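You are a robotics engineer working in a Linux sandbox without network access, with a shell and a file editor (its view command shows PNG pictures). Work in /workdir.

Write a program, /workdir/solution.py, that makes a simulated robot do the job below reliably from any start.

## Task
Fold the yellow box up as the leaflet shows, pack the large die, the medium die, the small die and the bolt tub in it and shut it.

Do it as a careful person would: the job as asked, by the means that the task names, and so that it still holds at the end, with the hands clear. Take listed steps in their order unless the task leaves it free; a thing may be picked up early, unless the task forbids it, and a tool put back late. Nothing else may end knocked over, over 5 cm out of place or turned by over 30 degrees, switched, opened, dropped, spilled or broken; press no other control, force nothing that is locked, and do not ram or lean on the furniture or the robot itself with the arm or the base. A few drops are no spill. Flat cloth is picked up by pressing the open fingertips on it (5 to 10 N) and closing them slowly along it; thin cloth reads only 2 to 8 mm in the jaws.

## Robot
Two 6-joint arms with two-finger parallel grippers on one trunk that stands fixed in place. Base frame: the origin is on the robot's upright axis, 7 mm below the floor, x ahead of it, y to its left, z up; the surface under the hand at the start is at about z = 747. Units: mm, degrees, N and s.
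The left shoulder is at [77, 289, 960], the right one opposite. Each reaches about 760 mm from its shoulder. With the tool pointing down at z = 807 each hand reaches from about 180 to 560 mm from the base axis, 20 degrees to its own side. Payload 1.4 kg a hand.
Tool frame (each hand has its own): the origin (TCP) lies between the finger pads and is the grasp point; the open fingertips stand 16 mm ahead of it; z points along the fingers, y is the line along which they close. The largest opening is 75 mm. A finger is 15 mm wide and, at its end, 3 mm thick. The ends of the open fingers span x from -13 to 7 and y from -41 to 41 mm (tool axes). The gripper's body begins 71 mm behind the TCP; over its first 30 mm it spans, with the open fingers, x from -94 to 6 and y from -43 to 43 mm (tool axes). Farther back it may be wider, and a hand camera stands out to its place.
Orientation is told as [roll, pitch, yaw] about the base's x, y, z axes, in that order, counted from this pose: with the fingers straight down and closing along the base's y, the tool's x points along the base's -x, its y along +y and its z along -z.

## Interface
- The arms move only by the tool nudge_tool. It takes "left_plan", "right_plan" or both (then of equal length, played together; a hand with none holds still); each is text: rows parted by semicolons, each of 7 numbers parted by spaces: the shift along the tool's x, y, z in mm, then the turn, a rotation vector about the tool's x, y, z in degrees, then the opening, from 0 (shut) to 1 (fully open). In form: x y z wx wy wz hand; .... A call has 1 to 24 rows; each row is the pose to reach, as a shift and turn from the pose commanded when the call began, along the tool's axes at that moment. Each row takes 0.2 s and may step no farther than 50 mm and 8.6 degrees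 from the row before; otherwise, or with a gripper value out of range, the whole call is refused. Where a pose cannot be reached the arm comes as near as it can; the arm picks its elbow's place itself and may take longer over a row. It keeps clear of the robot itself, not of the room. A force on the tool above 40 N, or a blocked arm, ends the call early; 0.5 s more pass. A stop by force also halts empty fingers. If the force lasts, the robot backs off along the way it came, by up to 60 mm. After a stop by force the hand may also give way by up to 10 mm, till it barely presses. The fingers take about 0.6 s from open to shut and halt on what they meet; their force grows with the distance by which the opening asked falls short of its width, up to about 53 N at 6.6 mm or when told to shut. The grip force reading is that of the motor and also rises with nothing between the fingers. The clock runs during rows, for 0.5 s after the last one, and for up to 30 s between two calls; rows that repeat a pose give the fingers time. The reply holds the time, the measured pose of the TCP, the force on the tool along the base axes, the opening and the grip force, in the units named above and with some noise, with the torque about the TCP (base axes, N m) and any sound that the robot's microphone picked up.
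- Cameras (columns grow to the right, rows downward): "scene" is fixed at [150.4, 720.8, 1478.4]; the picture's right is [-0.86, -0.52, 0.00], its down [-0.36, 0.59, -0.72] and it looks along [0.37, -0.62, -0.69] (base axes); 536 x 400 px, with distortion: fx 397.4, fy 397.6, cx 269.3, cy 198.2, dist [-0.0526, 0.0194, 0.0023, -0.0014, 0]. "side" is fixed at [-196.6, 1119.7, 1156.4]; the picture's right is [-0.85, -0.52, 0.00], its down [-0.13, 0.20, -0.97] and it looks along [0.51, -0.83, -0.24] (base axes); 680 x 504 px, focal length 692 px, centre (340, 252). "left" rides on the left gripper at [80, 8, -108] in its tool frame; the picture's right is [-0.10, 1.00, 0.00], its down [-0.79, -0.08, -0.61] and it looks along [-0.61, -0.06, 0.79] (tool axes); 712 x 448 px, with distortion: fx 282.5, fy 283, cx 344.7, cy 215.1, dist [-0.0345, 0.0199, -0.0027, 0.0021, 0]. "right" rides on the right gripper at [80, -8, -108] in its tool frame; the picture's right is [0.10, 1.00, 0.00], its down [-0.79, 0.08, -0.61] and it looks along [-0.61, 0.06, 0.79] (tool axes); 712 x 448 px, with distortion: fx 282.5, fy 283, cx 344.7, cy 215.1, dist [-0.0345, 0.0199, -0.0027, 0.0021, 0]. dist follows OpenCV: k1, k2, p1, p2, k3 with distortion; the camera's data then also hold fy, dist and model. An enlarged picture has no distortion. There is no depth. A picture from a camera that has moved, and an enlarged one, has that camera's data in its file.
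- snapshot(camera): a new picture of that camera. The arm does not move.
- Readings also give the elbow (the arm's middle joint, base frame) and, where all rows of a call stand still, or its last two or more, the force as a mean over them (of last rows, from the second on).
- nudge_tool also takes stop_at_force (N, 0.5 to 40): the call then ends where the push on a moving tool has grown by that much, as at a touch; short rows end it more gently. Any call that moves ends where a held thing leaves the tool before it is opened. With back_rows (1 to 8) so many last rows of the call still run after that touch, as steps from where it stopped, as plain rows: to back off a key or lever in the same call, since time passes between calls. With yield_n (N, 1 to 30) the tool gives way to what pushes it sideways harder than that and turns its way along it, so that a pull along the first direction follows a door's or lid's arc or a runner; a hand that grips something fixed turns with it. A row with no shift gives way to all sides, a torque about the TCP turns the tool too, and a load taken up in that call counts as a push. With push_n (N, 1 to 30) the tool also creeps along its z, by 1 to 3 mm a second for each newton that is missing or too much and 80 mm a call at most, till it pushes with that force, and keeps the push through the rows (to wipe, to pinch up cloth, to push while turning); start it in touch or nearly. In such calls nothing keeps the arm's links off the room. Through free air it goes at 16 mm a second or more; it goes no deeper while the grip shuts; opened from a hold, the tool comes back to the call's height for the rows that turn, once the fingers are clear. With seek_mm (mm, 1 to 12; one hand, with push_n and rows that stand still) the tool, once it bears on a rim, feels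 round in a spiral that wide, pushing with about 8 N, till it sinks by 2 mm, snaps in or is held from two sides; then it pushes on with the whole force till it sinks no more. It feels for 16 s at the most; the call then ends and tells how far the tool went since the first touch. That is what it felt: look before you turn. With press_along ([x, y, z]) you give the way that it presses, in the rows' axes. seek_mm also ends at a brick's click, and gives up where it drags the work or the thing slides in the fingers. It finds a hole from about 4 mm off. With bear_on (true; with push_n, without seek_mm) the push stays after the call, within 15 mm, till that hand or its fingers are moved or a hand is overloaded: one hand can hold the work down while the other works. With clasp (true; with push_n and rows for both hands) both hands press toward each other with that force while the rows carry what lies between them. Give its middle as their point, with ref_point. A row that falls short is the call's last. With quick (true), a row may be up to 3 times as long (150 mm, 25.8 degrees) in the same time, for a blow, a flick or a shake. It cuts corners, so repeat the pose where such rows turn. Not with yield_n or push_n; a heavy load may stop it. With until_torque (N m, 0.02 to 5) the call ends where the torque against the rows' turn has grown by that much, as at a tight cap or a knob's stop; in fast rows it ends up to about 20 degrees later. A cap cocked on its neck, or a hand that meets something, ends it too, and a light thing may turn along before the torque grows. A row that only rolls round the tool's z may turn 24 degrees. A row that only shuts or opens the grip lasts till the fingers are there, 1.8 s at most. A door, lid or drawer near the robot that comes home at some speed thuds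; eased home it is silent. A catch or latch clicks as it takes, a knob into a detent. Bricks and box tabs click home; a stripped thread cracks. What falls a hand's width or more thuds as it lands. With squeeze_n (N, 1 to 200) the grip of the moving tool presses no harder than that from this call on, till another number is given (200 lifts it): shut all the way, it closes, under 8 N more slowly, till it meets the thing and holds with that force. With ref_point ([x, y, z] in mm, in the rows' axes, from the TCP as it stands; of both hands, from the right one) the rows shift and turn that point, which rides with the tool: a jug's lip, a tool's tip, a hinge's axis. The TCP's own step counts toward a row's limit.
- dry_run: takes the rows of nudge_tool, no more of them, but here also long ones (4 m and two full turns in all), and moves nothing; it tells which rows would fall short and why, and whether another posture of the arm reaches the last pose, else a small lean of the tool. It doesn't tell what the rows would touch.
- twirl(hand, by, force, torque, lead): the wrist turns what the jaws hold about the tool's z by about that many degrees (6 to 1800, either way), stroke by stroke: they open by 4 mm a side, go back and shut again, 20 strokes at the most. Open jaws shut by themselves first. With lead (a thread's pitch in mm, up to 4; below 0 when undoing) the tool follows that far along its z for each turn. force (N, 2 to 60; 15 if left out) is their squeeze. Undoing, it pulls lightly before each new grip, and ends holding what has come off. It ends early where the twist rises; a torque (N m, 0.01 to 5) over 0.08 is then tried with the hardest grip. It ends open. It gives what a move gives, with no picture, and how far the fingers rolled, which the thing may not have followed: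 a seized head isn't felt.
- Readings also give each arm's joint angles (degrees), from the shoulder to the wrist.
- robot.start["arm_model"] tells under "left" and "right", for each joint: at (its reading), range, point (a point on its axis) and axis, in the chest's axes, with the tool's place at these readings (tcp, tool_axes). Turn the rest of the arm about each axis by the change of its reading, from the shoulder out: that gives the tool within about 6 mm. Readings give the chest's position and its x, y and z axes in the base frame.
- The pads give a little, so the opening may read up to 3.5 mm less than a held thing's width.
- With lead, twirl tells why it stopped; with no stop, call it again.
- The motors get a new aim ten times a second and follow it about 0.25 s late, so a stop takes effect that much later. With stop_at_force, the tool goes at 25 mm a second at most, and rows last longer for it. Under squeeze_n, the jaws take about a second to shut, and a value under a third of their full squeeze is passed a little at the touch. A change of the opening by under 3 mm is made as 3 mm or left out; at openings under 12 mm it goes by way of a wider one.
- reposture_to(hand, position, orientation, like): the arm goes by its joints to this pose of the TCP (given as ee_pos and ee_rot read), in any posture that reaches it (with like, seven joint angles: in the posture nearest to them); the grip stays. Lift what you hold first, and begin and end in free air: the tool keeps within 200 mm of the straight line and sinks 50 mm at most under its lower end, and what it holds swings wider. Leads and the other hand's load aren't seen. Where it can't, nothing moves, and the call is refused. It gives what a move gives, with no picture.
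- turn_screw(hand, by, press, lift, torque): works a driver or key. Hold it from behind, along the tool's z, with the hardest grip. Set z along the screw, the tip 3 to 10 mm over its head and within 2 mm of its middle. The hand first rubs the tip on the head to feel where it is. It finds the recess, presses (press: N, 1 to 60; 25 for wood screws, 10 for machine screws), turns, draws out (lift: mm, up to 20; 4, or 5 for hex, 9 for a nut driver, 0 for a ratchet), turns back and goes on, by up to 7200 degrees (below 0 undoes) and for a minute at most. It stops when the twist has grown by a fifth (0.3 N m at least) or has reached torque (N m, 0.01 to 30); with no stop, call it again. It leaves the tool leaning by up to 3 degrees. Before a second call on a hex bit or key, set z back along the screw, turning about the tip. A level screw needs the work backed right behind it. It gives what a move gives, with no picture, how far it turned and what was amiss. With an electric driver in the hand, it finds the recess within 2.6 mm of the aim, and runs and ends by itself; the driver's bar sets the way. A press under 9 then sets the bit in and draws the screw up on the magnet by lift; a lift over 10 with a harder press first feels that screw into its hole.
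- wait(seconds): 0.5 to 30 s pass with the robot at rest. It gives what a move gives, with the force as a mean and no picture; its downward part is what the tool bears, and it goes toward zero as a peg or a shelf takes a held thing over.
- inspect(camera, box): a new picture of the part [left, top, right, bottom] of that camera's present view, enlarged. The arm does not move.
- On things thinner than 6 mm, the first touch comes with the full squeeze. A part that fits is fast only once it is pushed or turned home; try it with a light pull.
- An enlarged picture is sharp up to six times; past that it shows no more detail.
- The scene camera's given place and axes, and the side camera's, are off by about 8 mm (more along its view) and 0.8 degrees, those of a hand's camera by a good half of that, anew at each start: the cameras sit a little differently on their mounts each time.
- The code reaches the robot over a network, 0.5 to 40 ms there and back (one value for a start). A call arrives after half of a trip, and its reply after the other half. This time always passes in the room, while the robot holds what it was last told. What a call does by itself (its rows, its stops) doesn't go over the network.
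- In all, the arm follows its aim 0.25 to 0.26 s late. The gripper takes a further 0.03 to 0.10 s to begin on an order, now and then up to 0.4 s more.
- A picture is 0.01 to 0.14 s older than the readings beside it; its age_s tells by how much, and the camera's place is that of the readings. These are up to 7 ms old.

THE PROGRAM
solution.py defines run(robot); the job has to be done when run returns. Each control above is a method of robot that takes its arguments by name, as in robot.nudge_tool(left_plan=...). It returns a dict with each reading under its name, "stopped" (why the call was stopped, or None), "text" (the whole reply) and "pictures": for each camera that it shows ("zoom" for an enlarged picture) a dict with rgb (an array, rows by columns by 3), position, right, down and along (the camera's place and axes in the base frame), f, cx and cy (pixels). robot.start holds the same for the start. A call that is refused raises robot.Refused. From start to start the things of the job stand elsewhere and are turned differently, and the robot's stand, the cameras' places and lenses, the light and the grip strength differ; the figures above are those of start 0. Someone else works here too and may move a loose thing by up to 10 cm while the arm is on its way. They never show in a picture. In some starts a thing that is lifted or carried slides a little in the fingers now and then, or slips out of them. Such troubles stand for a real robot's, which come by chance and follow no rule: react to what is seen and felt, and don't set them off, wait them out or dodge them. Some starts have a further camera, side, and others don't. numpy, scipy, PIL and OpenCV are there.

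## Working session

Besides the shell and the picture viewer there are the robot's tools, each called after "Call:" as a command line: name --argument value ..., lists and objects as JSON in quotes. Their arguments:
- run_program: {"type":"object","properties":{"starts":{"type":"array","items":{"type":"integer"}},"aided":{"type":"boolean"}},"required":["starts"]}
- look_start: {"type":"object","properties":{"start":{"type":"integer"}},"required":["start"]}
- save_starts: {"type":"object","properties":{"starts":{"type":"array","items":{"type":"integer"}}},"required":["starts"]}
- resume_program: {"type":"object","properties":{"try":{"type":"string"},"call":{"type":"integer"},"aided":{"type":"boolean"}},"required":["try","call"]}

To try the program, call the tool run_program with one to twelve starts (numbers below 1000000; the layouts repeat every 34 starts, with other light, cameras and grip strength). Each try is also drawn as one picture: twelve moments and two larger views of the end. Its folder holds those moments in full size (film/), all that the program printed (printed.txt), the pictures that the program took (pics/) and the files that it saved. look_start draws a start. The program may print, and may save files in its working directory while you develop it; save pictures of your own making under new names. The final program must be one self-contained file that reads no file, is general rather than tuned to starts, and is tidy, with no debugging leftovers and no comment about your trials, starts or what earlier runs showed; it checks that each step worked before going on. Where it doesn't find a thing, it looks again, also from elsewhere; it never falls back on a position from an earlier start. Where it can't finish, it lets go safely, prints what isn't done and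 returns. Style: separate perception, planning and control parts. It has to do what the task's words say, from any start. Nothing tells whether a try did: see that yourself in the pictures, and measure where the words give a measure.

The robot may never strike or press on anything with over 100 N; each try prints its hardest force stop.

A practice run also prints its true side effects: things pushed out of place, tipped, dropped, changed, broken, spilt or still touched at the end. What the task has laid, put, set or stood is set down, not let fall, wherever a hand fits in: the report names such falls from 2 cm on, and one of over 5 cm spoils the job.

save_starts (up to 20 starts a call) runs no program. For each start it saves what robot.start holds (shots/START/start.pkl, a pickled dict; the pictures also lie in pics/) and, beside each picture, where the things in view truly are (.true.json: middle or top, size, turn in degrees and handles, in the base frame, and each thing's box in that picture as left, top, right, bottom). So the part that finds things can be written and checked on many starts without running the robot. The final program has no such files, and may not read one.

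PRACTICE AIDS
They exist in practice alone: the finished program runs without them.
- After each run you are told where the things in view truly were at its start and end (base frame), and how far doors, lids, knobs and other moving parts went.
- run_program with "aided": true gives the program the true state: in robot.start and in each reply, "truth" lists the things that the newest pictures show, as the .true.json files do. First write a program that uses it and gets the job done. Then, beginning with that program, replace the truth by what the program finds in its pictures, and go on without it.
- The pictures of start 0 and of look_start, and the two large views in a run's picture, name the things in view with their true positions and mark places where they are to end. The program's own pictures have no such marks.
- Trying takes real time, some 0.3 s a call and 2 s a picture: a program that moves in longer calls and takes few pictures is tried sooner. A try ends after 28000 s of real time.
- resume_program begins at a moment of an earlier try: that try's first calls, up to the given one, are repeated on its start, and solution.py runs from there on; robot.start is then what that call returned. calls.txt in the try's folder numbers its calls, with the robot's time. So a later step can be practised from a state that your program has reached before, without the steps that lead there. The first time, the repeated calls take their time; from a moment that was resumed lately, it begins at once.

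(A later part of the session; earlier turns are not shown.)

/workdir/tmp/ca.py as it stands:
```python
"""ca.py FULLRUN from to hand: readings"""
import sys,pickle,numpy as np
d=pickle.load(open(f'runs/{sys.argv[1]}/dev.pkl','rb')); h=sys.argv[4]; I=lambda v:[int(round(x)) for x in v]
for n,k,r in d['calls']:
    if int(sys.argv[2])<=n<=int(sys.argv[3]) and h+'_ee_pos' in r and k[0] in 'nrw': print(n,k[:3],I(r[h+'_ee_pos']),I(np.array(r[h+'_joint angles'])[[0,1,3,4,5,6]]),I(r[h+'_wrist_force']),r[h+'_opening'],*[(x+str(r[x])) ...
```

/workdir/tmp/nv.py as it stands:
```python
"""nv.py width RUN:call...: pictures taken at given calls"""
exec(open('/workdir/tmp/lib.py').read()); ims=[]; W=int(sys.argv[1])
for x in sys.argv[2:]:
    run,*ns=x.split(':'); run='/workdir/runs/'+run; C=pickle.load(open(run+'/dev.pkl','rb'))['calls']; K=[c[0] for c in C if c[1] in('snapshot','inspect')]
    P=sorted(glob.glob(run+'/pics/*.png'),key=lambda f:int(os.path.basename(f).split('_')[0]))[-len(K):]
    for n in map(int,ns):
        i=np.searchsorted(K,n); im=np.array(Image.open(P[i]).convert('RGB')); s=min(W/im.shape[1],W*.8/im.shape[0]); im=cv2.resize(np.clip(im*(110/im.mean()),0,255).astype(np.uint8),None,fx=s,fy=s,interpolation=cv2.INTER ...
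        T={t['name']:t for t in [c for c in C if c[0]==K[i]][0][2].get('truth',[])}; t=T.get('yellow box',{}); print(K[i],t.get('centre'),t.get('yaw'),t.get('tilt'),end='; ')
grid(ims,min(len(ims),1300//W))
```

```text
truly, at the start (base frame, mm): yellow box middle [409.0, 171.0, 751.0], turned 5.0 degrees; large die middle [427.0, -46.0, 766.0], turned 68.0 degrees; yellow box inside top [408.0, 173.0, 752.0], turned 5.0 degrees; medium die middle [373.0, -154.0, 764.0], turned 149.0 degrees; small die middle [546.0, -152.0, 763.0], turned -156.0 degrees; bolt tub middle [293.0, -68.0, 765.0], turned -179.0 degrees; yellow box left front ear middle [306.0, 65.0, 751.0], turned to -0.0 degrees (shut 90.0, open 0.0); yellow box inner wall middle [421.0, 22.0, 751.0], turned to 0.0 degrees (shut 90.0, open 0.0); yellow box left side middle [298.0, 162.0, 751.0], turned to 0.0 degrees (shut 90.0, open 0.0); yellow box wall top middle [419.0, 49.0, 751.0], turned to -0.0 degrees (shut 90.0, open 0.0); yellow box front wall middle [416.0, 76.0, 751.0], turned to -0.0 degrees (shut 90.0, open 0.0); yellow box left back ear middle [291.0, 257.0, 751.0], turned to 0.0 degrees (shut 90.0, open 0.0); yellow box back wall middle [401.0, 267.0, 751.0], turned to -0.0 degrees (shut 90.0, open 0.0); yellow box right front ear middle [527.0, 83.0, 751.0], turned to -0.0 degrees (shut 90.0, open 0.0); yellow box left lid wing middle [293.0, 352.0, 751.0], turned to 0.0 degrees (shut 90.0, open 0.0); yellow box right side middle [519.0, 180.0, 751.0], turned to 0.0 degrees (shut 90.0, open 0.0)
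truly, at the end (base frame, mm): yellow box middle [421.0, 238.0, 792.0], turned -12.0 degrees; large die middle [427.0, -46.0, 766.0], turned 68.0 degrees; yellow box inside top [422.0, 240.0, 792.0], turned -12.0 degrees; medium die middle [373.0, -154.0, 764.0], turned 149.0 degrees; small die middle [546.0, -152.0, 763.0], turned -156.0 degrees; bolt tub middle [293.0, -68.0, 765.0], turned -179.0 degrees; yellow box left lid wing middle [378.0, 426.0, 769.0], turned to 97.1 degrees (shut 90.0, open 0.0); yellow box left side middle [339.0, 269.0, 812.0], turned to 89.9 degrees (shut 90.0, open 0.0); yellow box wall top middle [416.0, 210.0, 871.0], turned to 91.7 degrees (shut 90.0, open 0.0); yellow box left back ear middle [377.0, 318.0, 772.0], turned to 89.1 degrees (shut 90.0, open 0.0); yellow box left front ear middle [357.0, 208.0, 851.0], turned to 89.6 degrees (shut 90.0, open 0.0); yellow box inner wall middle [414.0, 200.0, 849.0], turned to 87.4 degrees (shut 90.0, open 0.0); yellow box lid middle [456.0, 408.0, 751.0], turned to -0.1 degrees (shut 90.0, open 0.0); yellow box front wall middle [412.0, 194.0, 853.0], turned to 89.4 degrees (shut 90.0, open 0.0); yellow box lid flap middle [472.0, 485.0, 766.0], turned to 50.6 degrees (shut 90.0, open 0.0); yellow box back wall middle [438.0, 319.0, 751.0], turned to 35.3 degrees (shut 90.0, open 0.0)
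truly, parts that move: yellow box left front ear turns from 90 (shut) to 0 (open) degrees: -0 at the start, -20.5 to 159.4 on the way, 89.6 at the end; yellow box inner wall turns from 90 (shut) to 0 (open) degrees: 0 at the start, 0 to 107.4 on the way, 87.4 at the end; yellow box left side turns from 90 (shut) to 0 (open) degrees: 0 at the start, 0 to 143.9 on the way, 89.9 at the end; yellow box wall top turns from 90 (shut) to 0 (open) degrees: -0 at the start, -0.2 to 96.9 on the way, 91.7 at the end; yellow box front wall turns from 90 (shut) to 0 (open) degrees: -0 at the start, -7.7 to 90.8 on the way, 89.4 at the end; yellow box left back ear turns from 90 (shut) to 0 (open) degrees: 0 at the start, -20.5 to 163.3 on the way, 89.1 at the end; yellow box back wall turns from 90 (shut) to 0 (open) degrees: -0 at the start, -0.7 to 90.6 on the way, 35.3 at the end; yellow box right front ear turns from 90 (shut) to 0 (open) degrees: -0 at the start, -24.5 to 140.4 on the way, 89.6 at the end
Trying again: stopped in row 12 (left hand): the force on the tool passed its limit at 40 N (the readings are from after the
Not done: packing the box, shutting the box (the box is not to be seen on the table)

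start 709: the program ran to its end; ended at 1918 s after 931 calls; force stops 1, the hardest at 40 N; side effects: none; picture: runs/163_start709/film.png
truly, at the start (base frame, mm): yellow box middle [470.0, 217.0, 732.0], turned 8.0 degrees; large die middle [312.0, -146.0, 747.0], turned 141.0 degrees; yellow box inside top [469.0, 218.0, 733.0], turned 8.0 degrees; medium die middle [346.0, -18.0, 745.0], turned 130.0 degrees; small die middle [434.0, -77.0, 744.0], turned -172.0 degrees; bolt tub middle [436.0, -159.0, 746.0], turned 8.0 degrees; yellow box left front ear middle [374.0, 104.0, 732.0], turned to -0.0 degrees (shut 90.0, open 0.0); yellow box left side middle [360.0, 201.0, 732.0], turned to 0.0 degrees (shut 90.0, open 0.0); yellow box left back ear middle [347.0, 295.0, 732.0], turned to 0.0 degrees (shut 90.0, open 0.0); yellow box front wall middle [483.0, 122.0, 732.0], turned to -0.0 degrees (shut 90.0, open 0.0); yellow box wall top middle [487.0, 95.0, 732.0], turned to -0.0 degrees (shut 90.0, open 0.0); yellow box inner wall middle [491.0, 68.0, 732.0], turned to 0.0 degrees (shut 90.0, open 0.0); yellow box back wall middle [456.0, 312.0, 732.0], turned to -0.0 degrees (shut 90.0, open 0.0); yellow box left lid wing middle [343.0, 390.0, 732.0], turned to 0.0 degrees (shut 90.0, open 0.0); yellow box right front ear middle [593.0, 136.0, 732.0], turned to -0.0 degrees (shut 90.0, open 0.0); yellow box right side middle [579.0, 233.0, 732.0], turned to 0.0 degrees (shut 90.0, open 0.0)
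truly, at the end (base frame, mm): yellow box middle [331.0, 101.0, 732.0], turned 11.0 degrees; large die middle [288.0, 121.0, 750.0], turned 61.0 degrees; yellow box inside top [330.0, 103.0, 733.0], turned 11.0 degrees; medium die middle [372.0, 83.0, 748.0], turned -20.0 degrees; small die middle [298.0, 75.0, 747.0], turned -73.0 degrees; bolt tub middle [359.0, 129.0, 749.0], turned 87.0 degrees; yellow box right back ear middle [376.0, 179.0, 755.0], turned to 91.4 degrees (shut 90.0, open 0.0); yellow box back wall middle [317.0, 173.0, 756.0], turned to 87.7 degrees (shut 90.0, open 0.0); yellow box left back ear middle [260.0, 157.0, 756.0], turned to 89.9 degrees (shut 90.0, open 0.0); yellow box right lid wing middle [409.0, 121.0, 758.0], turned to 96.0 degrees (shut 90.0, open 0.0); yellow box right side middle [415.0, 117.0, 756.0], turned to 91.2 degrees (shut 90.0, open 0.0); yellow box lid middle [329.0, 108.0, 776.0], turned to 95.2 degrees (shut 90.0, open 0.0); caddy middle [454.0, 683.0, 743.0], turned -90.0 degrees; yellow box left lid wing middle [251.0, 91.0, 758.0], turned to 94.5 degrees (shut 90.0, open 0.0); yellow box left side middle [246.0, 85.0, 756.0], turned to 89.7 degrees (shut 90.0, open 0.0); yellow box right front ear middle [399.0, 45.0, 755.0], turned to 89.6 degrees (shut 90.0, open 0.0)
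truly, parts that move: yellow box left front ear turns from 90 (shut) to 0 (open) degrees: -0 at the start, -4.9 to 158.8 on the way, 89.6 at the end; yellow box left side turns from 90 (shut) to 0 (open) degrees: 0 at the start, 0 to 136.6 on the way, 89.7 at the end; yellow box left back ear turns from 90 (shut) to 0 (open) degrees: 0 at the start, -4.9 to 164.8 on the way, 89.9 at the end; yellow box front wall turns from 90 (shut) to 0 (open) degrees: -0 at the start, -7 to 90.6 on the way, 89.4 at the end; yellow box wall top turns from 90 (shut) to 0 (open) degrees: -0 at the start, -0.2 to 97.7 on the way, 91.2 at the end; yellow box inner wall turns from 90 (shut) to 0 (open) degrees: 0 at the start, -1.9 to 103.3 on the way, 87.9 at the end; yellow box back wall turns from 90 (shut) to 0 (open) degrees: -0 at the start, -1.3 to 90.7 on the way, 87.7 at the end; yellow box left lid wing turns from 90 (shut) to 0 (open) degrees: 0 at the start, 0 to 159.6 on the way, 94.5 at the end
Trying again: stopped in row 1 (left hand): the force on the tool passed its limit at 40 N (the readings are from after the 
The box is folded, packed and shut.

start 712: the program ran to its end; ended at 1522 s after 718 calls; force stops 0; side effects: none; picture: runs/163_start712/film.png
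truly, at the start (base frame, mm): yellow box middle [395.0, 213.0, 732.0], turned 32.0 degrees; large die middle [408.0, -162.0, 747.0], turned -132.0 degrees; yellow box inside top [394.0, 214.0, 733.0], turned 32.0 degrees; medium die middle [481.0, -99.0, 745.0], turned -130.0 degrees; small die middle [470.0, -27.0, 744.0], turned 34.0 degrees; bolt tub middle [330.0, -64.0, 746.0], turned 63.0 degrees; yellow box left side middle [301.0, 154.0, 732.0], turned to 0.0 degrees (shut 90.0, open 0.0); yellow box left front ear middle [352.0, 72.0, 732.0], turned to -0.0 degrees (shut 90.0, open 0.0); yellow box left back ear middle [251.0, 236.0, 732.0], turned to 0.0 degrees (shut 90.0, open 0.0); yellow box front wall middle [446.0, 131.0, 732.0], turned to -0.0 degrees (shut 90.0, open 0.0); yellow box wall top middle [460.0, 108.0, 732.0], turned to -0.0 degrees (shut 90.0, open 0.0); yellow box back wall middle [345.0, 294.0, 732.0], turned to -0.0 degrees (shut 90.0, open 0.0); yellow box inner wall middle [474.0, 85.0, 732.0], turned to -0.0 degrees (shut 90.0, open 0.0); yellow box left lid wing middle [211.0, 321.0, 732.0], turned to 0.0 degrees (shut 90.0, open 0.0); yellow box right side middle [489.0, 271.0, 732.0], turned to -0.0 degrees (shut 90.0, open 0.0); yellow box lid middle [297.0, 371.0, 732.0], turned to -0.0 degrees (shut 90.0, open 0.0)
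truly, at the end (base frame, mm): yellow box middle [314.0, 79.0, 732.0], turned 10.0 degrees; large die middle [267.0, 100.0, 750.0], turned 117.0 degrees; yellow box inside top [313.0, 80.0, 733.0], turned 10.0 degrees; medium die middle [352.0, 62.0, 748.0], turned 10.0 degrees; small die middle [280.0, 51.0, 747.0], turned 5.0 degrees; bolt tub middle [344.0, 106.0, 749.0], turned 152.0 degrees; yellow box right back ear middle [361.0, 156.0, 756.0], turned to 90.3 degrees (shut 90.0, open 0.0); yellow box back wall middle [301.0, 150.0, 756.0], turned to 88.0 degrees (shut 90.0, open 0.0); yellow box left back ear middle [243.0, 136.0, 756.0], turned to 90.3 degrees (shut 90.0, open 0.0); caddy middle [410.0, 679.0, 743.0], turned -88.0 degrees; yellow box right lid wing middle [392.0, 97.0, 758.0], turned to 96.2 degrees (shut 90.0, open 0.0); yellow box right side middle [399.0, 94.0, 756.0], turned to 89.7 degrees (shut 90.0, open 0.0); yellow box lid middle [313.0, 85.0, 777.0], turned to 94.8 degrees (shut 90.0, open 0.0); yellow box left lid wing middle [233.0, 69.0, 758.0], turned to 92.5 degrees (shut 90.0, open 0.0); yellow box left side middle [228.0, 64.0, 756.0], turned to 89.7 degrees (shut 90.0, open 0.0); yellow box right front ear middle [382.0, 21.0, 756.0], turned to 89.6 degrees (shut 90.0, open 0.0)
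truly, parts that move: yellow box left side turns from 90 (shut) to 0 (open) degrees: 0 at the start, 0 to 143.9 on the way, 89.7 at the end; yellow box left front ear turns from 90 (shut) to 0 (open) degrees: -0 at the start, -20.7 to 159.5 on the way, 89.6 at the end; yellow box left back ear turns from 90 (shut) to 0 (open) degrees: 0 at the start, -20.7 to 164.7 on the way, 90.3 at the end; yellow box front wall turns from 90 (shut) to 0 (open) degrees: -0 at the start, -5.3 to 90.5 on the way, 89.4 at the end; yellow box wall top turns from 90 (shut) to 0 (open) degrees: -0 at the start, -0.5 to 98 on the way, 88.5 at the end; yellow box back wall turns from 90 (shut) to 0 (open) degrees: -0 at the start, -1 to 90.7 on the way, 88 at the end; yellow box inner wall turns from 90 (shut) to 0 (open) degrees: -0 at the start, -0.4 to 105.5 on the way, 90.8 at the end; yellow box left lid wing turns from 90 (shut) to 0 (open) degrees: 0 at the start, 0 to 162.3 on the way, 92.5 at the end
The box is folded, packed and shut.
```

```bash
cd /workdir; cat runs/163_start706/dev.txt | cut -c1-220 | tail -60; wc -l src/*
```

```text
   pinched#408 tip [ -5.1 -71.3   6.6] dev [ -5.1  -2.1 -12. ] op 9.0 front=90 top=91 inner=90 fs=89
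   pinched#414 tip [ -6.4 -72.7   4.3] dev [ -6.4  -3.6 -14.3] op 8.8 front=90 top=94 inner=87 fs=90
  see#419 (373,173,-11)  agree 0.99/316 moved 4/1
#420 t=906/920 far_wing l (200, 1, 0) 
  see#438 (373,173,-11) fw=18 agree 0.94/472
#438 t=951/958 far_wing l (200, 1, 0) 
  see#449 (370,172,-10) fw=31 agree 0.95/465
#449 t=972/977 far_wing l (200, 1, 0) 
  see#461 (370,172,-10) fw=82 agree 0.93/412
#461 t=996/998 far_wing l (200, 1, 0) 
  see#472 (370,172,-10) fw=101 agree 0.91/392
#472 t=1022/1022 flap l (0, 1, 0) 
  see#485 (370,174,-10) flap=26 agree 0.92/326
#485 t=1055/1051 flap l (0, 1, 0) 
  see#495 (370,174,-10) flap=57 agree 0.94/336
#495 t=1074/1068 near_wing l (200, 1, 0) 
  see#518 (370,174,-10) nw=23 agree 0.95/293
#518 t=1118/1106 near_wing l (200, 1, 0) 
  see#528 (370,174,-10) nw=72 agree 0.96/282
#528 t=1138/1123 near_wing l (200, 1, 0) 
  see#539 (370,174,-10) nw=97 agree 0.94/357
  see#545 (370,174,-10) nw=97 fw=96 agree 0.94/724
  examined#545 front=90 top=90 inner=90 flap=56 ns=90 nfe=90 nbe=90 nw=97 fs=90 ffe=90 fbe=93 fw=96
#545 t=1177/1155 lid l (0, 1, -12) pin [  0. -10.] tilt 20
  see#549 (370,174,-10)  agree 0.93/260
   lifted#557 tip [  0.  145.4 180.8] dev [ 0.  -3.2 -4.4] op 2.4 inner=88 back=57 lid=10 flap=32
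  see#561 (370,175,-10) back=21 lid=-1 flap=52 agree 0.85/360
   find#565 1 ['m135', 's461']
   find#567 2 ['l1', 'm135', 's461', 'b5']
   find#569 3 ['m5', 'l1', 'b6']
   find#571 4 ['m4', 'l1', 's414', 'b6']
   find#573 5 ['m4', 'l1', 'b6']
   find#576 6 ['m4', 's2', 'l1', 'b6']
#576 t=1240 carry l to (460,160,20)
  see#584 (463,158,20)  agree 0.87/388 moved 4/0 TRUE nw=97 SEEN nw=101
   find#586 1 ['s305']
   find#588 2 ['l3', 's305', 'm491', 'b2']
   find#591 3 ['l3', 's3', 'm135', 'b2']
   find#593 4 ['s3', 'l3', 'm135', 'b9']
   find#595 5 ['m5', 's3', 'l7', 'b6']
#595 t=1316/1660 back l (-35, 1, 0) pin [ 45. -10.] tilt 40
  see#599 (464,157,20)  agree 0.92/208
   pushed#602 tip [-34.   46.5 147.1] dev [ 1.   4.3 -3.3] op 0.0 inner=88 back=91 lid=14
  see#606 (464,158,20) back=38 lid=1 agree 0.88/187
#607 t=1373 pack -
   find#610 1 ['s305']
   find#612 2 ['l2', 'm2', 's305']
   find#614 3 ['s1', 'l2', 'm2']
   find#616 4 ['s1', 'l2', 'm5', 'b7']
#616 t=1397 carry l to (340,60,10)
   [622]  stopped in row 11 (left hand): the held thing left the tool; the comma
  see#629 (420,143,28)  agree 0.06/21 moved 115/18 TRUE back=33 nbe=90 SEEN back=38 nbe=94 POSE OFF 31.8/20.8 tilt 33
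  see#639 (463,193,36)  agree 0.05/27 moved 181/26 TRUE back=46 SEEN back=38 POSE OFF 62.2/48.9 tilt 35
  examined#639 front=90 top=90 inner=90 back=38 flap=52 ns=90 nfe=90 nbe=93 nw=98 fs=90 ffe=90 fbe=92 fw=96
  see#650 (463,319,-2)  agree 0.05/21 moved 129/37 POSE OFF 97.9/11.4 tilt 35
  examined#650 front=90 top=90 inner=90 back=37 flap=52 ns=90 nfe=90 nbe=92 nw=97 fs=90 ffe=90 fbe=92 fw=96
  see#658 (433,326,3)  agree 0.09/72 moved 9/2 POSE OFF 94.8/16.0 tilt 35
  examined#658 front=90 top=90 inner=90 back=38 flap=52 ns=90 nfe=90 nbe=92 nw=97 fs=90 ffe=90 fbe=91 fw=96
PRINT #660 Not done: packing the box, shutting the box (the box is not to be seen on the table)
END #664 t=1515 wall 1874
     1 src/ORDER
   243 src/bench.py
   127 src/blank.py
    58 src/calib.py
    59 src/cam.py
   215 src/ctl.py
   328 src/folding.py
    99 src/items.py
   207 src/job.py
   189 src/kin.py
   145 src/packing.py
    76 src/percept.py
   128 src/plan.py
    86 src/shape.py
    96 src/table.py
   188 src/track.py
   425 src/ways.py
  2670 total
```

```bash
cd /workdir; cat src/folding.py
```

```text
PRESS = 24.0
ROLLED = 32.0
FRONT_RANGES = {"front": (0, 92), "top": (0, 185)}
LEVER_STAGES = [(-13, (-3, -9)), (-8, (-1, -11)), (-4, (1, -12.5)), (-1, (2, -14))]
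ROLL_STAGES = [(48, -15, (-3, -9)), (62, -13, (1, -12)), (78, -5, (2, -15)), (90, -1, (3, -15))]


def span(length, foothold, angle, lean):
    """Jaw width that holds a panel at an angle while the inner fingertip stands at the foothold inside its crease."""
    if angle <= 90 + lean:
        return foothold * cosd(lean) + length * cosd(angle - lean) + CARD / 2
    return foothold * cosd(lean) - (foothold * sind(lean) * sind(angle - 90 - lean) - CARD / 2) / cosd(angle - 90 - lean)


def leaning(arm, waypoint, lean):
    """The waypoint for a lean, or for a lesser one where the arm's reach is short."""
    return min((waypoint(lean * share) for share in np.linspace(1, 0.5, 9)), key=lambda step: max(arm.solve(step.T)[1], 2))


def nip_rim(rig, arm, hinge, foothold, closed):
    """Takes a flat panel between the fingertips, the outer one against its rim. Gives the hand's lean.

    The outer tip is set on the table, the hand rolls till the inner one bears, and the jaws close as the outer one is unloaded."""
    def rolled(lean, width, over=0.0, press=PRESS, **more):
        return hinge.step((-foothold, max(CARD, -width * sind(lean)) - CARD / 2 + over), lean, width, -1, (0, -press), **more)

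    def inner_share():
        force = hinge.frame[:3, :3].T @ arm.force
        return 0.5 + (hinge.frame[:3, 1] @ arm.torque * 1000 + TIP[2] * force[0]) / max(force[2], 8) / arm.opening

    width = closed + 6
    rig.go({arm: rolled(-7, width, 10, 0)}, 120)
    rig.settle(arm, tolerance=2, rounds=2)
    rig.go({arm: [rolled(-7, width, -1, 0), rolled(-7, width, 0, 0.7 * PRESS, bearing=1), rolled(-5, width, bearing=0)]}, 25)
    for lean in np.arange(-4.5, 2, 0.45):
        if inner_share() > 0.3:
            break
        rig.go({arm: rolled(lean, width, bearing=0)})
    rig.go({arm: [rolled(np.interp(k, [3, 13], [lean - 0.45, lean + 0.35]), np.interp(k, [0, 6], [width, closed]),
                         jaws=closed - 14, bearing=0) for k in range(14)]}, squeeze_n=13)
    lean += 0.35
    for _ in range(4):
        if arm.opening > closed - 2:
            lean += 0.25
            rig.go({arm: [rolled(lean, closed, jaws=closed - 14, bearing=0)] * 2})
    return lean


def bend(bench, way, goal):
    """Bends a panel up with one hand: one fingertip pins the card inside the crease, the other draws the rim up and over."""
    rig, arm, hinge = bench.rig, way.arm, way.hinge.on(bench.box)
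    length, angle = LENGTHS[hinge.name], max(bench.box.folds[hinge.name], 0)
    rim, rise, foothold = length * cosd(angle) + CARD / 2, length * sind(angle), foothold_for(hinge.name, angle)
    lean, width = np.interp(angle, [FLAT, 20, 60, 90], [-1, 1, 2, 15]), min(JAWS, foothold + rim + 12)

    def stand(lean, width, height=CARD / 2, press=PRESS, **more):
        press *= np.interp(lean, (22, 35), (1, 0.86))
        return leaning(arm, lambda lean: hinge.step((-foothold, height), lean, width, -1, (0, -press), **more), lean)

    bench.travel(arm, stand(lean, width, rise + 30).T, width)
    if angle < FLAT:
        lean = nip_rim(rig, arm, hinge, foothold, foothold + rim)
        foothold = np.clip(arm.opening + 3 - rim, 8, foothold)
    else:
        rig.go({arm: stand(lean, width, max(9, rise + 4), 0)}, 120)
        rig.settle(arm, tolerance=2, rounds=2)
        rig.go({arm: [stand(lean, width, 7, 0), stand(lean, width, -2, 0, speed=25), stand(lean, width, -1, speed=25)]}, 70)
        rig.go({arm: [stand(lean - 0.3, width - less, jaws=max(0, foothold + rim - 14), bearing=-0.3) for less in (2, 4, 6, 7, 7, 7)]},
               squeeze_n=13)
    bite, least, path = max(CARD / 2, length * sind(angle - lean) - foothold * sind(lean)), 0, []
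    for lean in np.linspace(lean, way.lean, 8)[1:]:
        lifted = (bite + foothold * sind(lean)) / length
        least = max(0, span(length, foothold, min(goal, 168), lean))
        width = max(least, span(length, foothold, lean + (np.degrees(np.arcsin(lifted)) if lifted < 0.85 else 90), lean))
        path.append(stand(lean, width, jaws=max(least - 4 * (lifted < 0.7), width - 10), speed=18 if angle + lean < 18 else None))
    if lifted > 0.7:
        path += [stand(lean, narrower) for narrower in np.linspace(width, least, 6)[1:]]
    arm.gauge()
    rig.go({arm: path}, 60)
    reached = goal if lifted > 0.7 else lean + np.degrees(np.arcsin(lifted))
    if reached > 175 and arm.opening < least + 12 and foothold > length + 3:
        righting = [stand(lean, 18, press=14), stand(20, 18, press=14)]
        rig.go({arm: righting + [stand(6, 18, bearing=0), stand(6, 18, bearing=0), stand(25, 18)]}, 70)
        lean = 25
    easing = [stand(lean, wider, press=press, jaws=wider + 3)
              for wider, press in zip(np.linspace(arm.opening, 72, 6), np.linspace(PRESS, 0, 6))]
    rig.go({arm: easing + [stand(lean, JAWS, 20, 0), stand(0, JAWS, length + 15, 0)]}, 90, squeeze_n=200)
    bench.box = bench.box.folded({hinge.name: max(angle, springs_back_to(reached))})
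    bench.observe([arm], {hinge.name: (angle - 10, 110)})
    if bench.box.folds[hinge.name] < min(angle + 3, STEEP):
        way.cost += 2


def turn_ear(bench, way, name):
    """Takes an ear by its faces and turns it in against its wall."""
    rig, arm, box = bench.rig, way.arm, bench.box
    start, side = box.folds[name], box.folds[PANELS[name][0]]
    heading = start + way.lead

    def grip(angle):
        return box.pose @ ear_grip(name, np.interp(angle, [start, start + 50], [side, 89]), angle, heading, way.flip)

    width = 30 + way.lead / 3
    bench.travel(arm, above(grip(start), 36), width)
    rig.settle(arm, tolerance=2)
    rig.go({arm: grip(start)}, 50)
    rig.go({arm: [Step(grip(heading), 4), Step(grip(heading), 0), grip(heading), grip(heading)]}, 40, squeeze_n=20)
    if arm.opening < CARD / 3:
        raise Hindered(f"the {name} is not in the hand")
    rest = max(heading, min(way.goal, springs_back_to(way.goal) + 16))
    rig.go({arm: [grip(angle) for angle in np.linspace(heading, way.goal, 14)[1:]]}, 100)
    rig.go({arm: [grip(angle) for angle in np.linspace(way.goal, rest, 6)[1:]]
            + [Step(grip(rest), wider) for wider in (10, 20, 30)] + [above(grip(rest), 45)]}, 90, squeeze_n=200)
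    expected = springs_back_to(way.goal) - 8
    bench.box = box.folded({name: expected})
    bench.observe([arm], {name: (expected - 22, expected + 18)})


def on_inner_wall(front, top, inner, along):
    """A place on the inner wall, so far from its crease, seen from the front wall's crease."""
    return WALL * ray(front) + TOP * ray(front + top) + along * ray(front + top + inner)


def raise_front(bench, way, delays):
    """A finger pad takes the front wall up against the ears.

    A rim that lies flat is held by pushing hard at it. That push has to fade before the creases yield, or the inner wall's
    would break first; it is kept up a little longer at each try."""
    rig, arm, hinge = bench.rig, way.arm, way.hinge.on(bench.box)
    rim = on_inner_wall(*(bench.box.folds[name] for name in ("front", "top", "inner")), INNER)
    flat = rim[1] < 10
    reach, start = np.linalg.norm(rim), 0 if flat else np.degrees(np.arctan2(rim[1], rim[0]))
    bite = CARD / 2 if flat else np.interp(rim[1], (10, 14, 22, 38), (10, 14, 15, 24))
    clear, longer = 10 + bite / 3, next(delays, 16) if flat else 0

    def at_rim(angle, off=(0, 0), push=0.0, lift=0.0):
        risen = np.interp(angle, [np.clip(start, 45, 70), 86], [0, 1])
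        place = (reach - 20 * risen) * ray(angle) + off - (1 - risen) * bite * ray(76)
        return hinge.step(place, -10 if flat else -15, 24, 1, lift * ray(angle + 90) - push * ray(angle))

    bench.travel(arm, at_rim(start, (clear, 40)).T, 24)
    rig.go({arm: at_rim(start, (clear, 8 if flat else bite + 4))}, 70)
    rig.settle(arm, tolerance=2.5, rounds=2)
    pressing = [((7, 0), 0, -6), ((0, 0), 18, -6), ((0, 0), 18, -14)] if flat else [((0, 0), 5, -1)]
    rig.go({arm: [at_rim(start, *step) for step in [((clear, 0),), *pressing]]}, 25)
    pushes = (18, 11, 7, 1) if flat else (6, 4, 1, 1)
    rig.go({arm: [at_rim(angle, push=np.interp(angle, (12 + longer, 32 + longer, 60, 86), pushes), lift=min((angle - start) / 14, 3.3))
                  for angle in np.linspace(start, 94, 10)]}, 30)
    rig.go({arm: [at_rim(84, lift=2), hinge.step((60, 90), -12, 24, 1), hinge.step((75, 115), -12, 24, 1)]}, 70)
    bench.box = bench.box.folded({"front": 44})
    bench.observe([arm], {"front": (-3, 65), "top": (-5, 80)})
    way.cost += 1


def crease_top(bench, way):
    """Breaks the crease at the top of the raised front wall: one fingertip holds the wall down, the other draws the rim up."""
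    rig, arm, hinge, start = bench.rig, way.arm, way.hinge.on(bench.box), bench.box.folds["front"]

    def holding(front, lean, width, press=0.0, over=0.0):
        return hinge.step(35 * ray(front) + [0, CARD + over], lean, width, -1, (0, -press))

    bench.travel(arm, holding(start, -10, 66, over=66).T, 66)
    rig.settle(arm, tolerance=2.5, rounds=2)
    rig.go({arm: holding(start, -10, 66, over=6)}, 70)
    creasing = np.linspace((start, -10, 40, 3), (22, 3, 13, 14), 9)
    rig.go({arm: [holding(*stage) for stage in [creasing[0], *creasing, creasing[-1]]]}, 30, squeeze_n=15)
    bench.note("creased", arm)
    rig.go({arm: [holding(*stage) for stage in np.linspace(creasing[-1], (55, -10, 16, 0), 5)]
            + [holding(45, -10, width) for width in (26, 38, 50)] + [holding(45, -10, 50, over=70)]}, 60, squeeze_n=200)
    bench.box = bench.box.folded({"front": 35, "top": 28, "inner": 2})
    bench.observe([arm], {"front": (5, 70), "top": (0, 70)})
    way.cost += 2


def on_face(hinge, folds, along, lean, width, force=(0, 0), off=(0, 0)):
    """The waypoint with the inner fingertip on the inner wall, at these angles of the front wall's three creases."""
    return hinge.step(on_inner_wall(*folds, along) - CARD * ray(sum(folds) + 90) + off, lean, width, -1, force)


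def lay_over(bench, arm, hinge, start):
    """One fingertip pushes the front wall upright and its inner wall on over the ears.

    It presses near the crease, so that the wall's top folds first, and draws outward, so that the wall does not jam the ears.
    The hand comes upright meanwhile, so that neither fingertip strikes the table when the wall gives."""
    along, lean = (np.interp(sum(start[1:]), [35, 55, 60, 66], values) for values in ([21, 30, 30, 38], [-25, -15, -15, -15]))
    rig, clear, width = bench.rig, 18 * ray(sum(start) - 90), along + 17
    bench.travel(arm, on_face(hinge, start, along, lean, width, off=clear + [14, 36]).T, width)
    rig.go({arm: on_face(hinge, start, along, lean, width, off=clear)}, 70)
    rig.settle(arm, tolerance=2)
    rising = zip(np.linspace(start, np.maximum(start + [0, 4, 2], (88, 30, 4)), 6), np.linspace(lean, -15, 6), np.linspace(0, 4, 6))
    rig.go({arm: [on_face(hinge, folds, along, lean, width, push * ray(sum(folds) + 90)) for folds, lean, push in rising]}, 45)
    folding = [on_face(hinge, (90, top, np.clip(start[2], 8, 98 - top)), along, lean, width, force) for top, lean, force in ROLL_STAGES
               if top > min(start[1] + 8, 70)]
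    if folding[:-2]:
        rig.go({arm: folding[:-2]}, 35)
    bear_down(rig, arm, hinge, folding[-2:])
    for along, lever in ((along, 33), (33, 36)):
        if is_on_inner_wall(hinge, arm, ROLLED):
            bench.note("stuck", arm)
            press_farther(rig, arm, hinge, along, lever)


def is_on_inner_wall(hinge, arm, least_height):
    outward, height = hinge.place_of(arm, -1)[0]
    return outward < -TOP and height > least_height


def bear_down(rig, arm, hinge, steps):
    """Presses harder step by step, and no harder than it takes to make the inner wall give."""
    with suppress(Hindered):
        for step in steps:
            if is_on_inner_wall(hinge, arm, ROLLED - 10):
                rig.go({arm: step}, 35)


def press_farther(rig, arm, hinge, along, lever):
    """Where the inner wall has stayed level: eases off, which frees the ears under it, and presses farther from its crease."""
    rig.go({arm: [on_face(hinge, (90, 90, 0), along, -12, along + 17), on_face(hinge, (90, 83, 0), lever, -15, lever + 17, (-4, 0))]}, 35)
    bear_down(rig, arm, hinge, [on_face(hinge, (90, 90, 8), lever, lean, lever + 17, force) for lean, force in LEVER_STAGES])


def lay_over_again(bench, arm, hinge, start):
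    """Where the inner wall is bent over already, the outer finger stands the front wall up before the inner one presses."""
    def behind(front, width=JAWS, push=0.0):
        return hinge.step(38 * ray(front) + CARD / 2 * ray(front - 90), -22, width, 1, push * ray(front + 90))

    rig, outside = bench.rig, hinge.hand(WALL * ray(start[0]) + [9, -10], -22, JAWS / 2)
    bench.travel(arm, above(outside, 50), JAWS)
    rig.settle(arm, tolerance=2)
    rig.go({arm: [outside] + [behind(front, push=push) for front, push in np.linspace((start[0], 0), (90, 7), 4)]}, 45)
    if hinge.place_of(arm, 1)[0][1] < WALL:
        rig.go({arm: [behind(90, 42, 7), on_face(hinge, (90, 92, 45), 33, 0, 38, (-2, -9))]}, 30)


def roll_front(bench, way):
    """Rolls the inner wall down over the ears and locks its tabs in the floor."""
    rig, arm, hinge = bench.rig, way.arm, way.hinge.on(bench.box)
    top = min(0.92 * bench.box.folds["roll"], 50)
    start = np.array([bench.box.folds["front"], top, bench.box.folds["roll"] - top])
    rig.heard = ""
    (lay_over if sum(start[1:]) < 115 else lay_over_again)(bench, arm, hinge, start)
    bench.note("rolling", arm)
    if (hinge.place_of(arm, -1)[0] < (0, ROLLED)).all():
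        lock_tabs(bench, arm, hinge)
    else:
        rig.go({arm: [arm.pose, hinge.step((0, 80), -10, 50), hinge.step((40, 115), 0, 50)]}, 50)
    bench.observe([arm], {} if rig.clicked else FRONT_RANGES)


def lock_tabs(bench, arm, hinge):
    """Pinches the double wall with the hand leaning out and rolls it upright, so that the inner pad drives the tabs home."""
    def astride(lean, width, down=0):
        return leaning(arm, lambda lean: hinge.step((20 * sind(lean) - TOP / 2, 16), lean, width, force=(0, -down)), lean)

    rig = bench.rig
    rig.go({arm: astride(-10, 28 if hinge.place_of(arm, 1)[0][1] > 8 else arm.opening)}, 30)
    for more in (0, 0, 0, 3, 3, 6, 6, 9, 9, 3, 0):
        last, more = rig.clicked, more * (not rig.clicked)
        rig.go({arm: astride(-16 - more, 28 + more)}, 40)
        rig.set_grip({arm: 0})
        rig.go({arm: [astride(lean, 0, 10 + more) for lean in (-8, -8, -3, -3, 3 + more, 3 + more)]}, 30)
        bench.note("pinched", arm)
        missed = not 2 * CARD < arm.opening < INNER / 2
        rig.go({arm: [astride(0, 0, 3), astride(0, 13, 3), astride(0, 26)]}, 40)
        if last or missed:
            break
    rig.go({arm: [astride(0, 32), above(astride(0, 32).T, 70)]}, 60)
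    if not missed:
        bench.box = bench.box.folded(dict.fromkeys(LOCKED, 90))


def lift_lid(bench, way, goal=62.0):
    """Takes the flap by its faces and lifts the lid and the back wall off the table."""
    rig, arm, box = bench.rig, way.arm, bench.box
    start, rest, grip = box.folds["back"], springs_back_to(goal), partial(flap_grip, way.hinge, way.lean, box)
    bench.travel(arm, grip(start, 60), 30)
    rig.settle(arm, tolerance=2)
    rig.go({arm: grip(start)}, 50)
    rig.set_grip({arm: 0}, squeeze_n=25)
    rig.go({arm: [grip(back) for back in np.linspace(start, goal, 8)[1:]]}, 80)
    bench.note("lifted", arm)
    rig.go({arm: [grip(back) for back in np.linspace(goal, rest, 4)[1:]]
            + [Step(grip(rest), width) for width in (10, 20, 30)] + [grip(rest, 70)]}, 80, squeeze_n=200)
    bench.box = box.folded({"back": rest - 8})
    bench.observe([arm], {"back": (0, 60), "lid": (-15, 45), "flap": (20, 90)})


def on_lid(hinge, back, lid, along, lean=-40, force=(0, 0)):
    """The waypoint with shut fingers on the lid's outer face, so far from its crease."""
    return hinge.step(under_lid(back, lid, along), lean, 4, -1, force, jaws=0)


def raise_back_wall(bench, way, goal):
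    """Shut fingers behind the lid push till the back wall stands. Gives their path, the lid's angle and their place on it."""
    hinge, back, lid = way.hinge.on(bench.box), bench.box.folds["back"], bench.box.folds["lid"]
    along, give = (108, 25) if lid < 22 else (25, 4)
    touch = under_lid(back, lid, along)
    outside = np.array([max(under_lid(back, lid, LID)[0], touch[0]) + 30, touch[1] - 6])
    bench.travel(way.arm, hinge.hand(outside + [10, 50], -40), 0)
    arc = [on_lid(hinge, back + share * (goal - back), lid + share * give, along) for share in np.linspace(0, 1, 8)]
    bench.rig.go({way.arm: [hinge.hand(outside, -40)] + arc}, 60)
    return arc, lid + give, along


def push_lid_up(bench, way):
    """Creases the back wall, so that the lid stays up."""
    arc = raise_back_wall(bench, way, 85)[0]
    bench.note("pushed", way.arm)
    leaving = [way.hinge.on(bench.box).hand(place, -40) for place in (under_lid(35, 0, LID + 25), (205, 110))]
    bench.rig.go({way.arm: arc[:1:-1] + leaving}, 90)
    bench.box = bench.box.folded({"back": 35, "lid": 7})
    bench.observe([way.arm], {"back": (10, 80), "lid": (-15, 45)})


def relocate(bench, way, target):
    """Carries the box by a wall."""
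    rig, arm, start = bench.rig, way.arm, bench.box.pose
    hold, hover = way.keys
    bench.make_way(arm, np.array([start @ hold, target @ hold]))
    bench.travel(arm, start @ hover, way.opening)
    rig.settle(arm, tolerance=2)
    rig.go({arm: start @ hold}, 60)
    rig.set_grip({arm: 0}, squeeze_n=28)
    rig.go({arm: [above(blend(start, target, share) @ hold, 7) for share in np.linspace(0, 1, 5)]}, 70, squeeze_n=200)
    rig.settle(arm, tolerance=3)
    bench.box = bench.box.moved(target)
    rig.go({arm: [Step(target @ hold, speed=30)] + [Step(target @ hold, way.opening)] * 3 + [target @ hover]}, 80)
    bench.observe([arm], {})
```

```bash
cd /workdir; python tmp/ca.py 163_start706 616 630 left; grep -n "622" runs/163_start706/calls.txt | cut -c1-300; grep "\[622\]" runs/163_start706/dev.txt; python tmp/nv.py 600 163_start706:606:616:629
```

```text
617 nud [383, 403, 957] [-16, 24, 80, 75, 90, -14] [2, 2, 0] 75.0 
618 nud [467, 85, 835] [24, 54, 58, 66, 91, 47] [-7, 4, 0] 35.0 
619 nud [463, 86, 835] [24, 54, 58, 67, 91, 47] [2, 0, 0] 35.0 
620 nud [471, 71, 809] [25, 55, 63, 58, 89, 47] [-1, 0, 8] 35.1 
621 nud [474, 64, 810] [25, 55, 63, 56, 88, 48] [0, 0, 11] 8.0 
622 nud [376, -3, 808] [40, 44, 84, 46, 93, 55] [0, 0, 1] 0.0 stopped in row 11 (left hand): the held thing left the tool;
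623 nud [336, -16, 798] [45, 43, 86, 47, 93, 57] [4, -3, -1] 0.0 
624 nud [331, -12, 798] [45, 44, 86, 48, 92, 57] [-2, 2, 0] 0.0 
625 nud [324, -12, 797] [45, 44, 86, 49, 91, 57] [-5, 6, 1] 0.0 
626 nud [327, -12, 797] [45, 44, 86, 49, 91, 57] [-4, 5, 0] 0.0 
627 nud [326, -9, 834] [44, 41, 83, 57, 91, 57] [2, -1, -2] 35.0 
630 nud [325, 207, 898] [14, -11, 135, 32, 69, -55] [4, -3, 1] 72.8 
622:622 1418.4 s nudge_tool
   [622]  stopped in row 11 (left hand): the held thing left the tool; the comma
606 [470.0, 162.0, 751.0] 20.0 0; 616 [475.0, 151.0, 751.0] 20.0 0; 629 [405.0, 125.0, 790.0] 8.0 33; 
```

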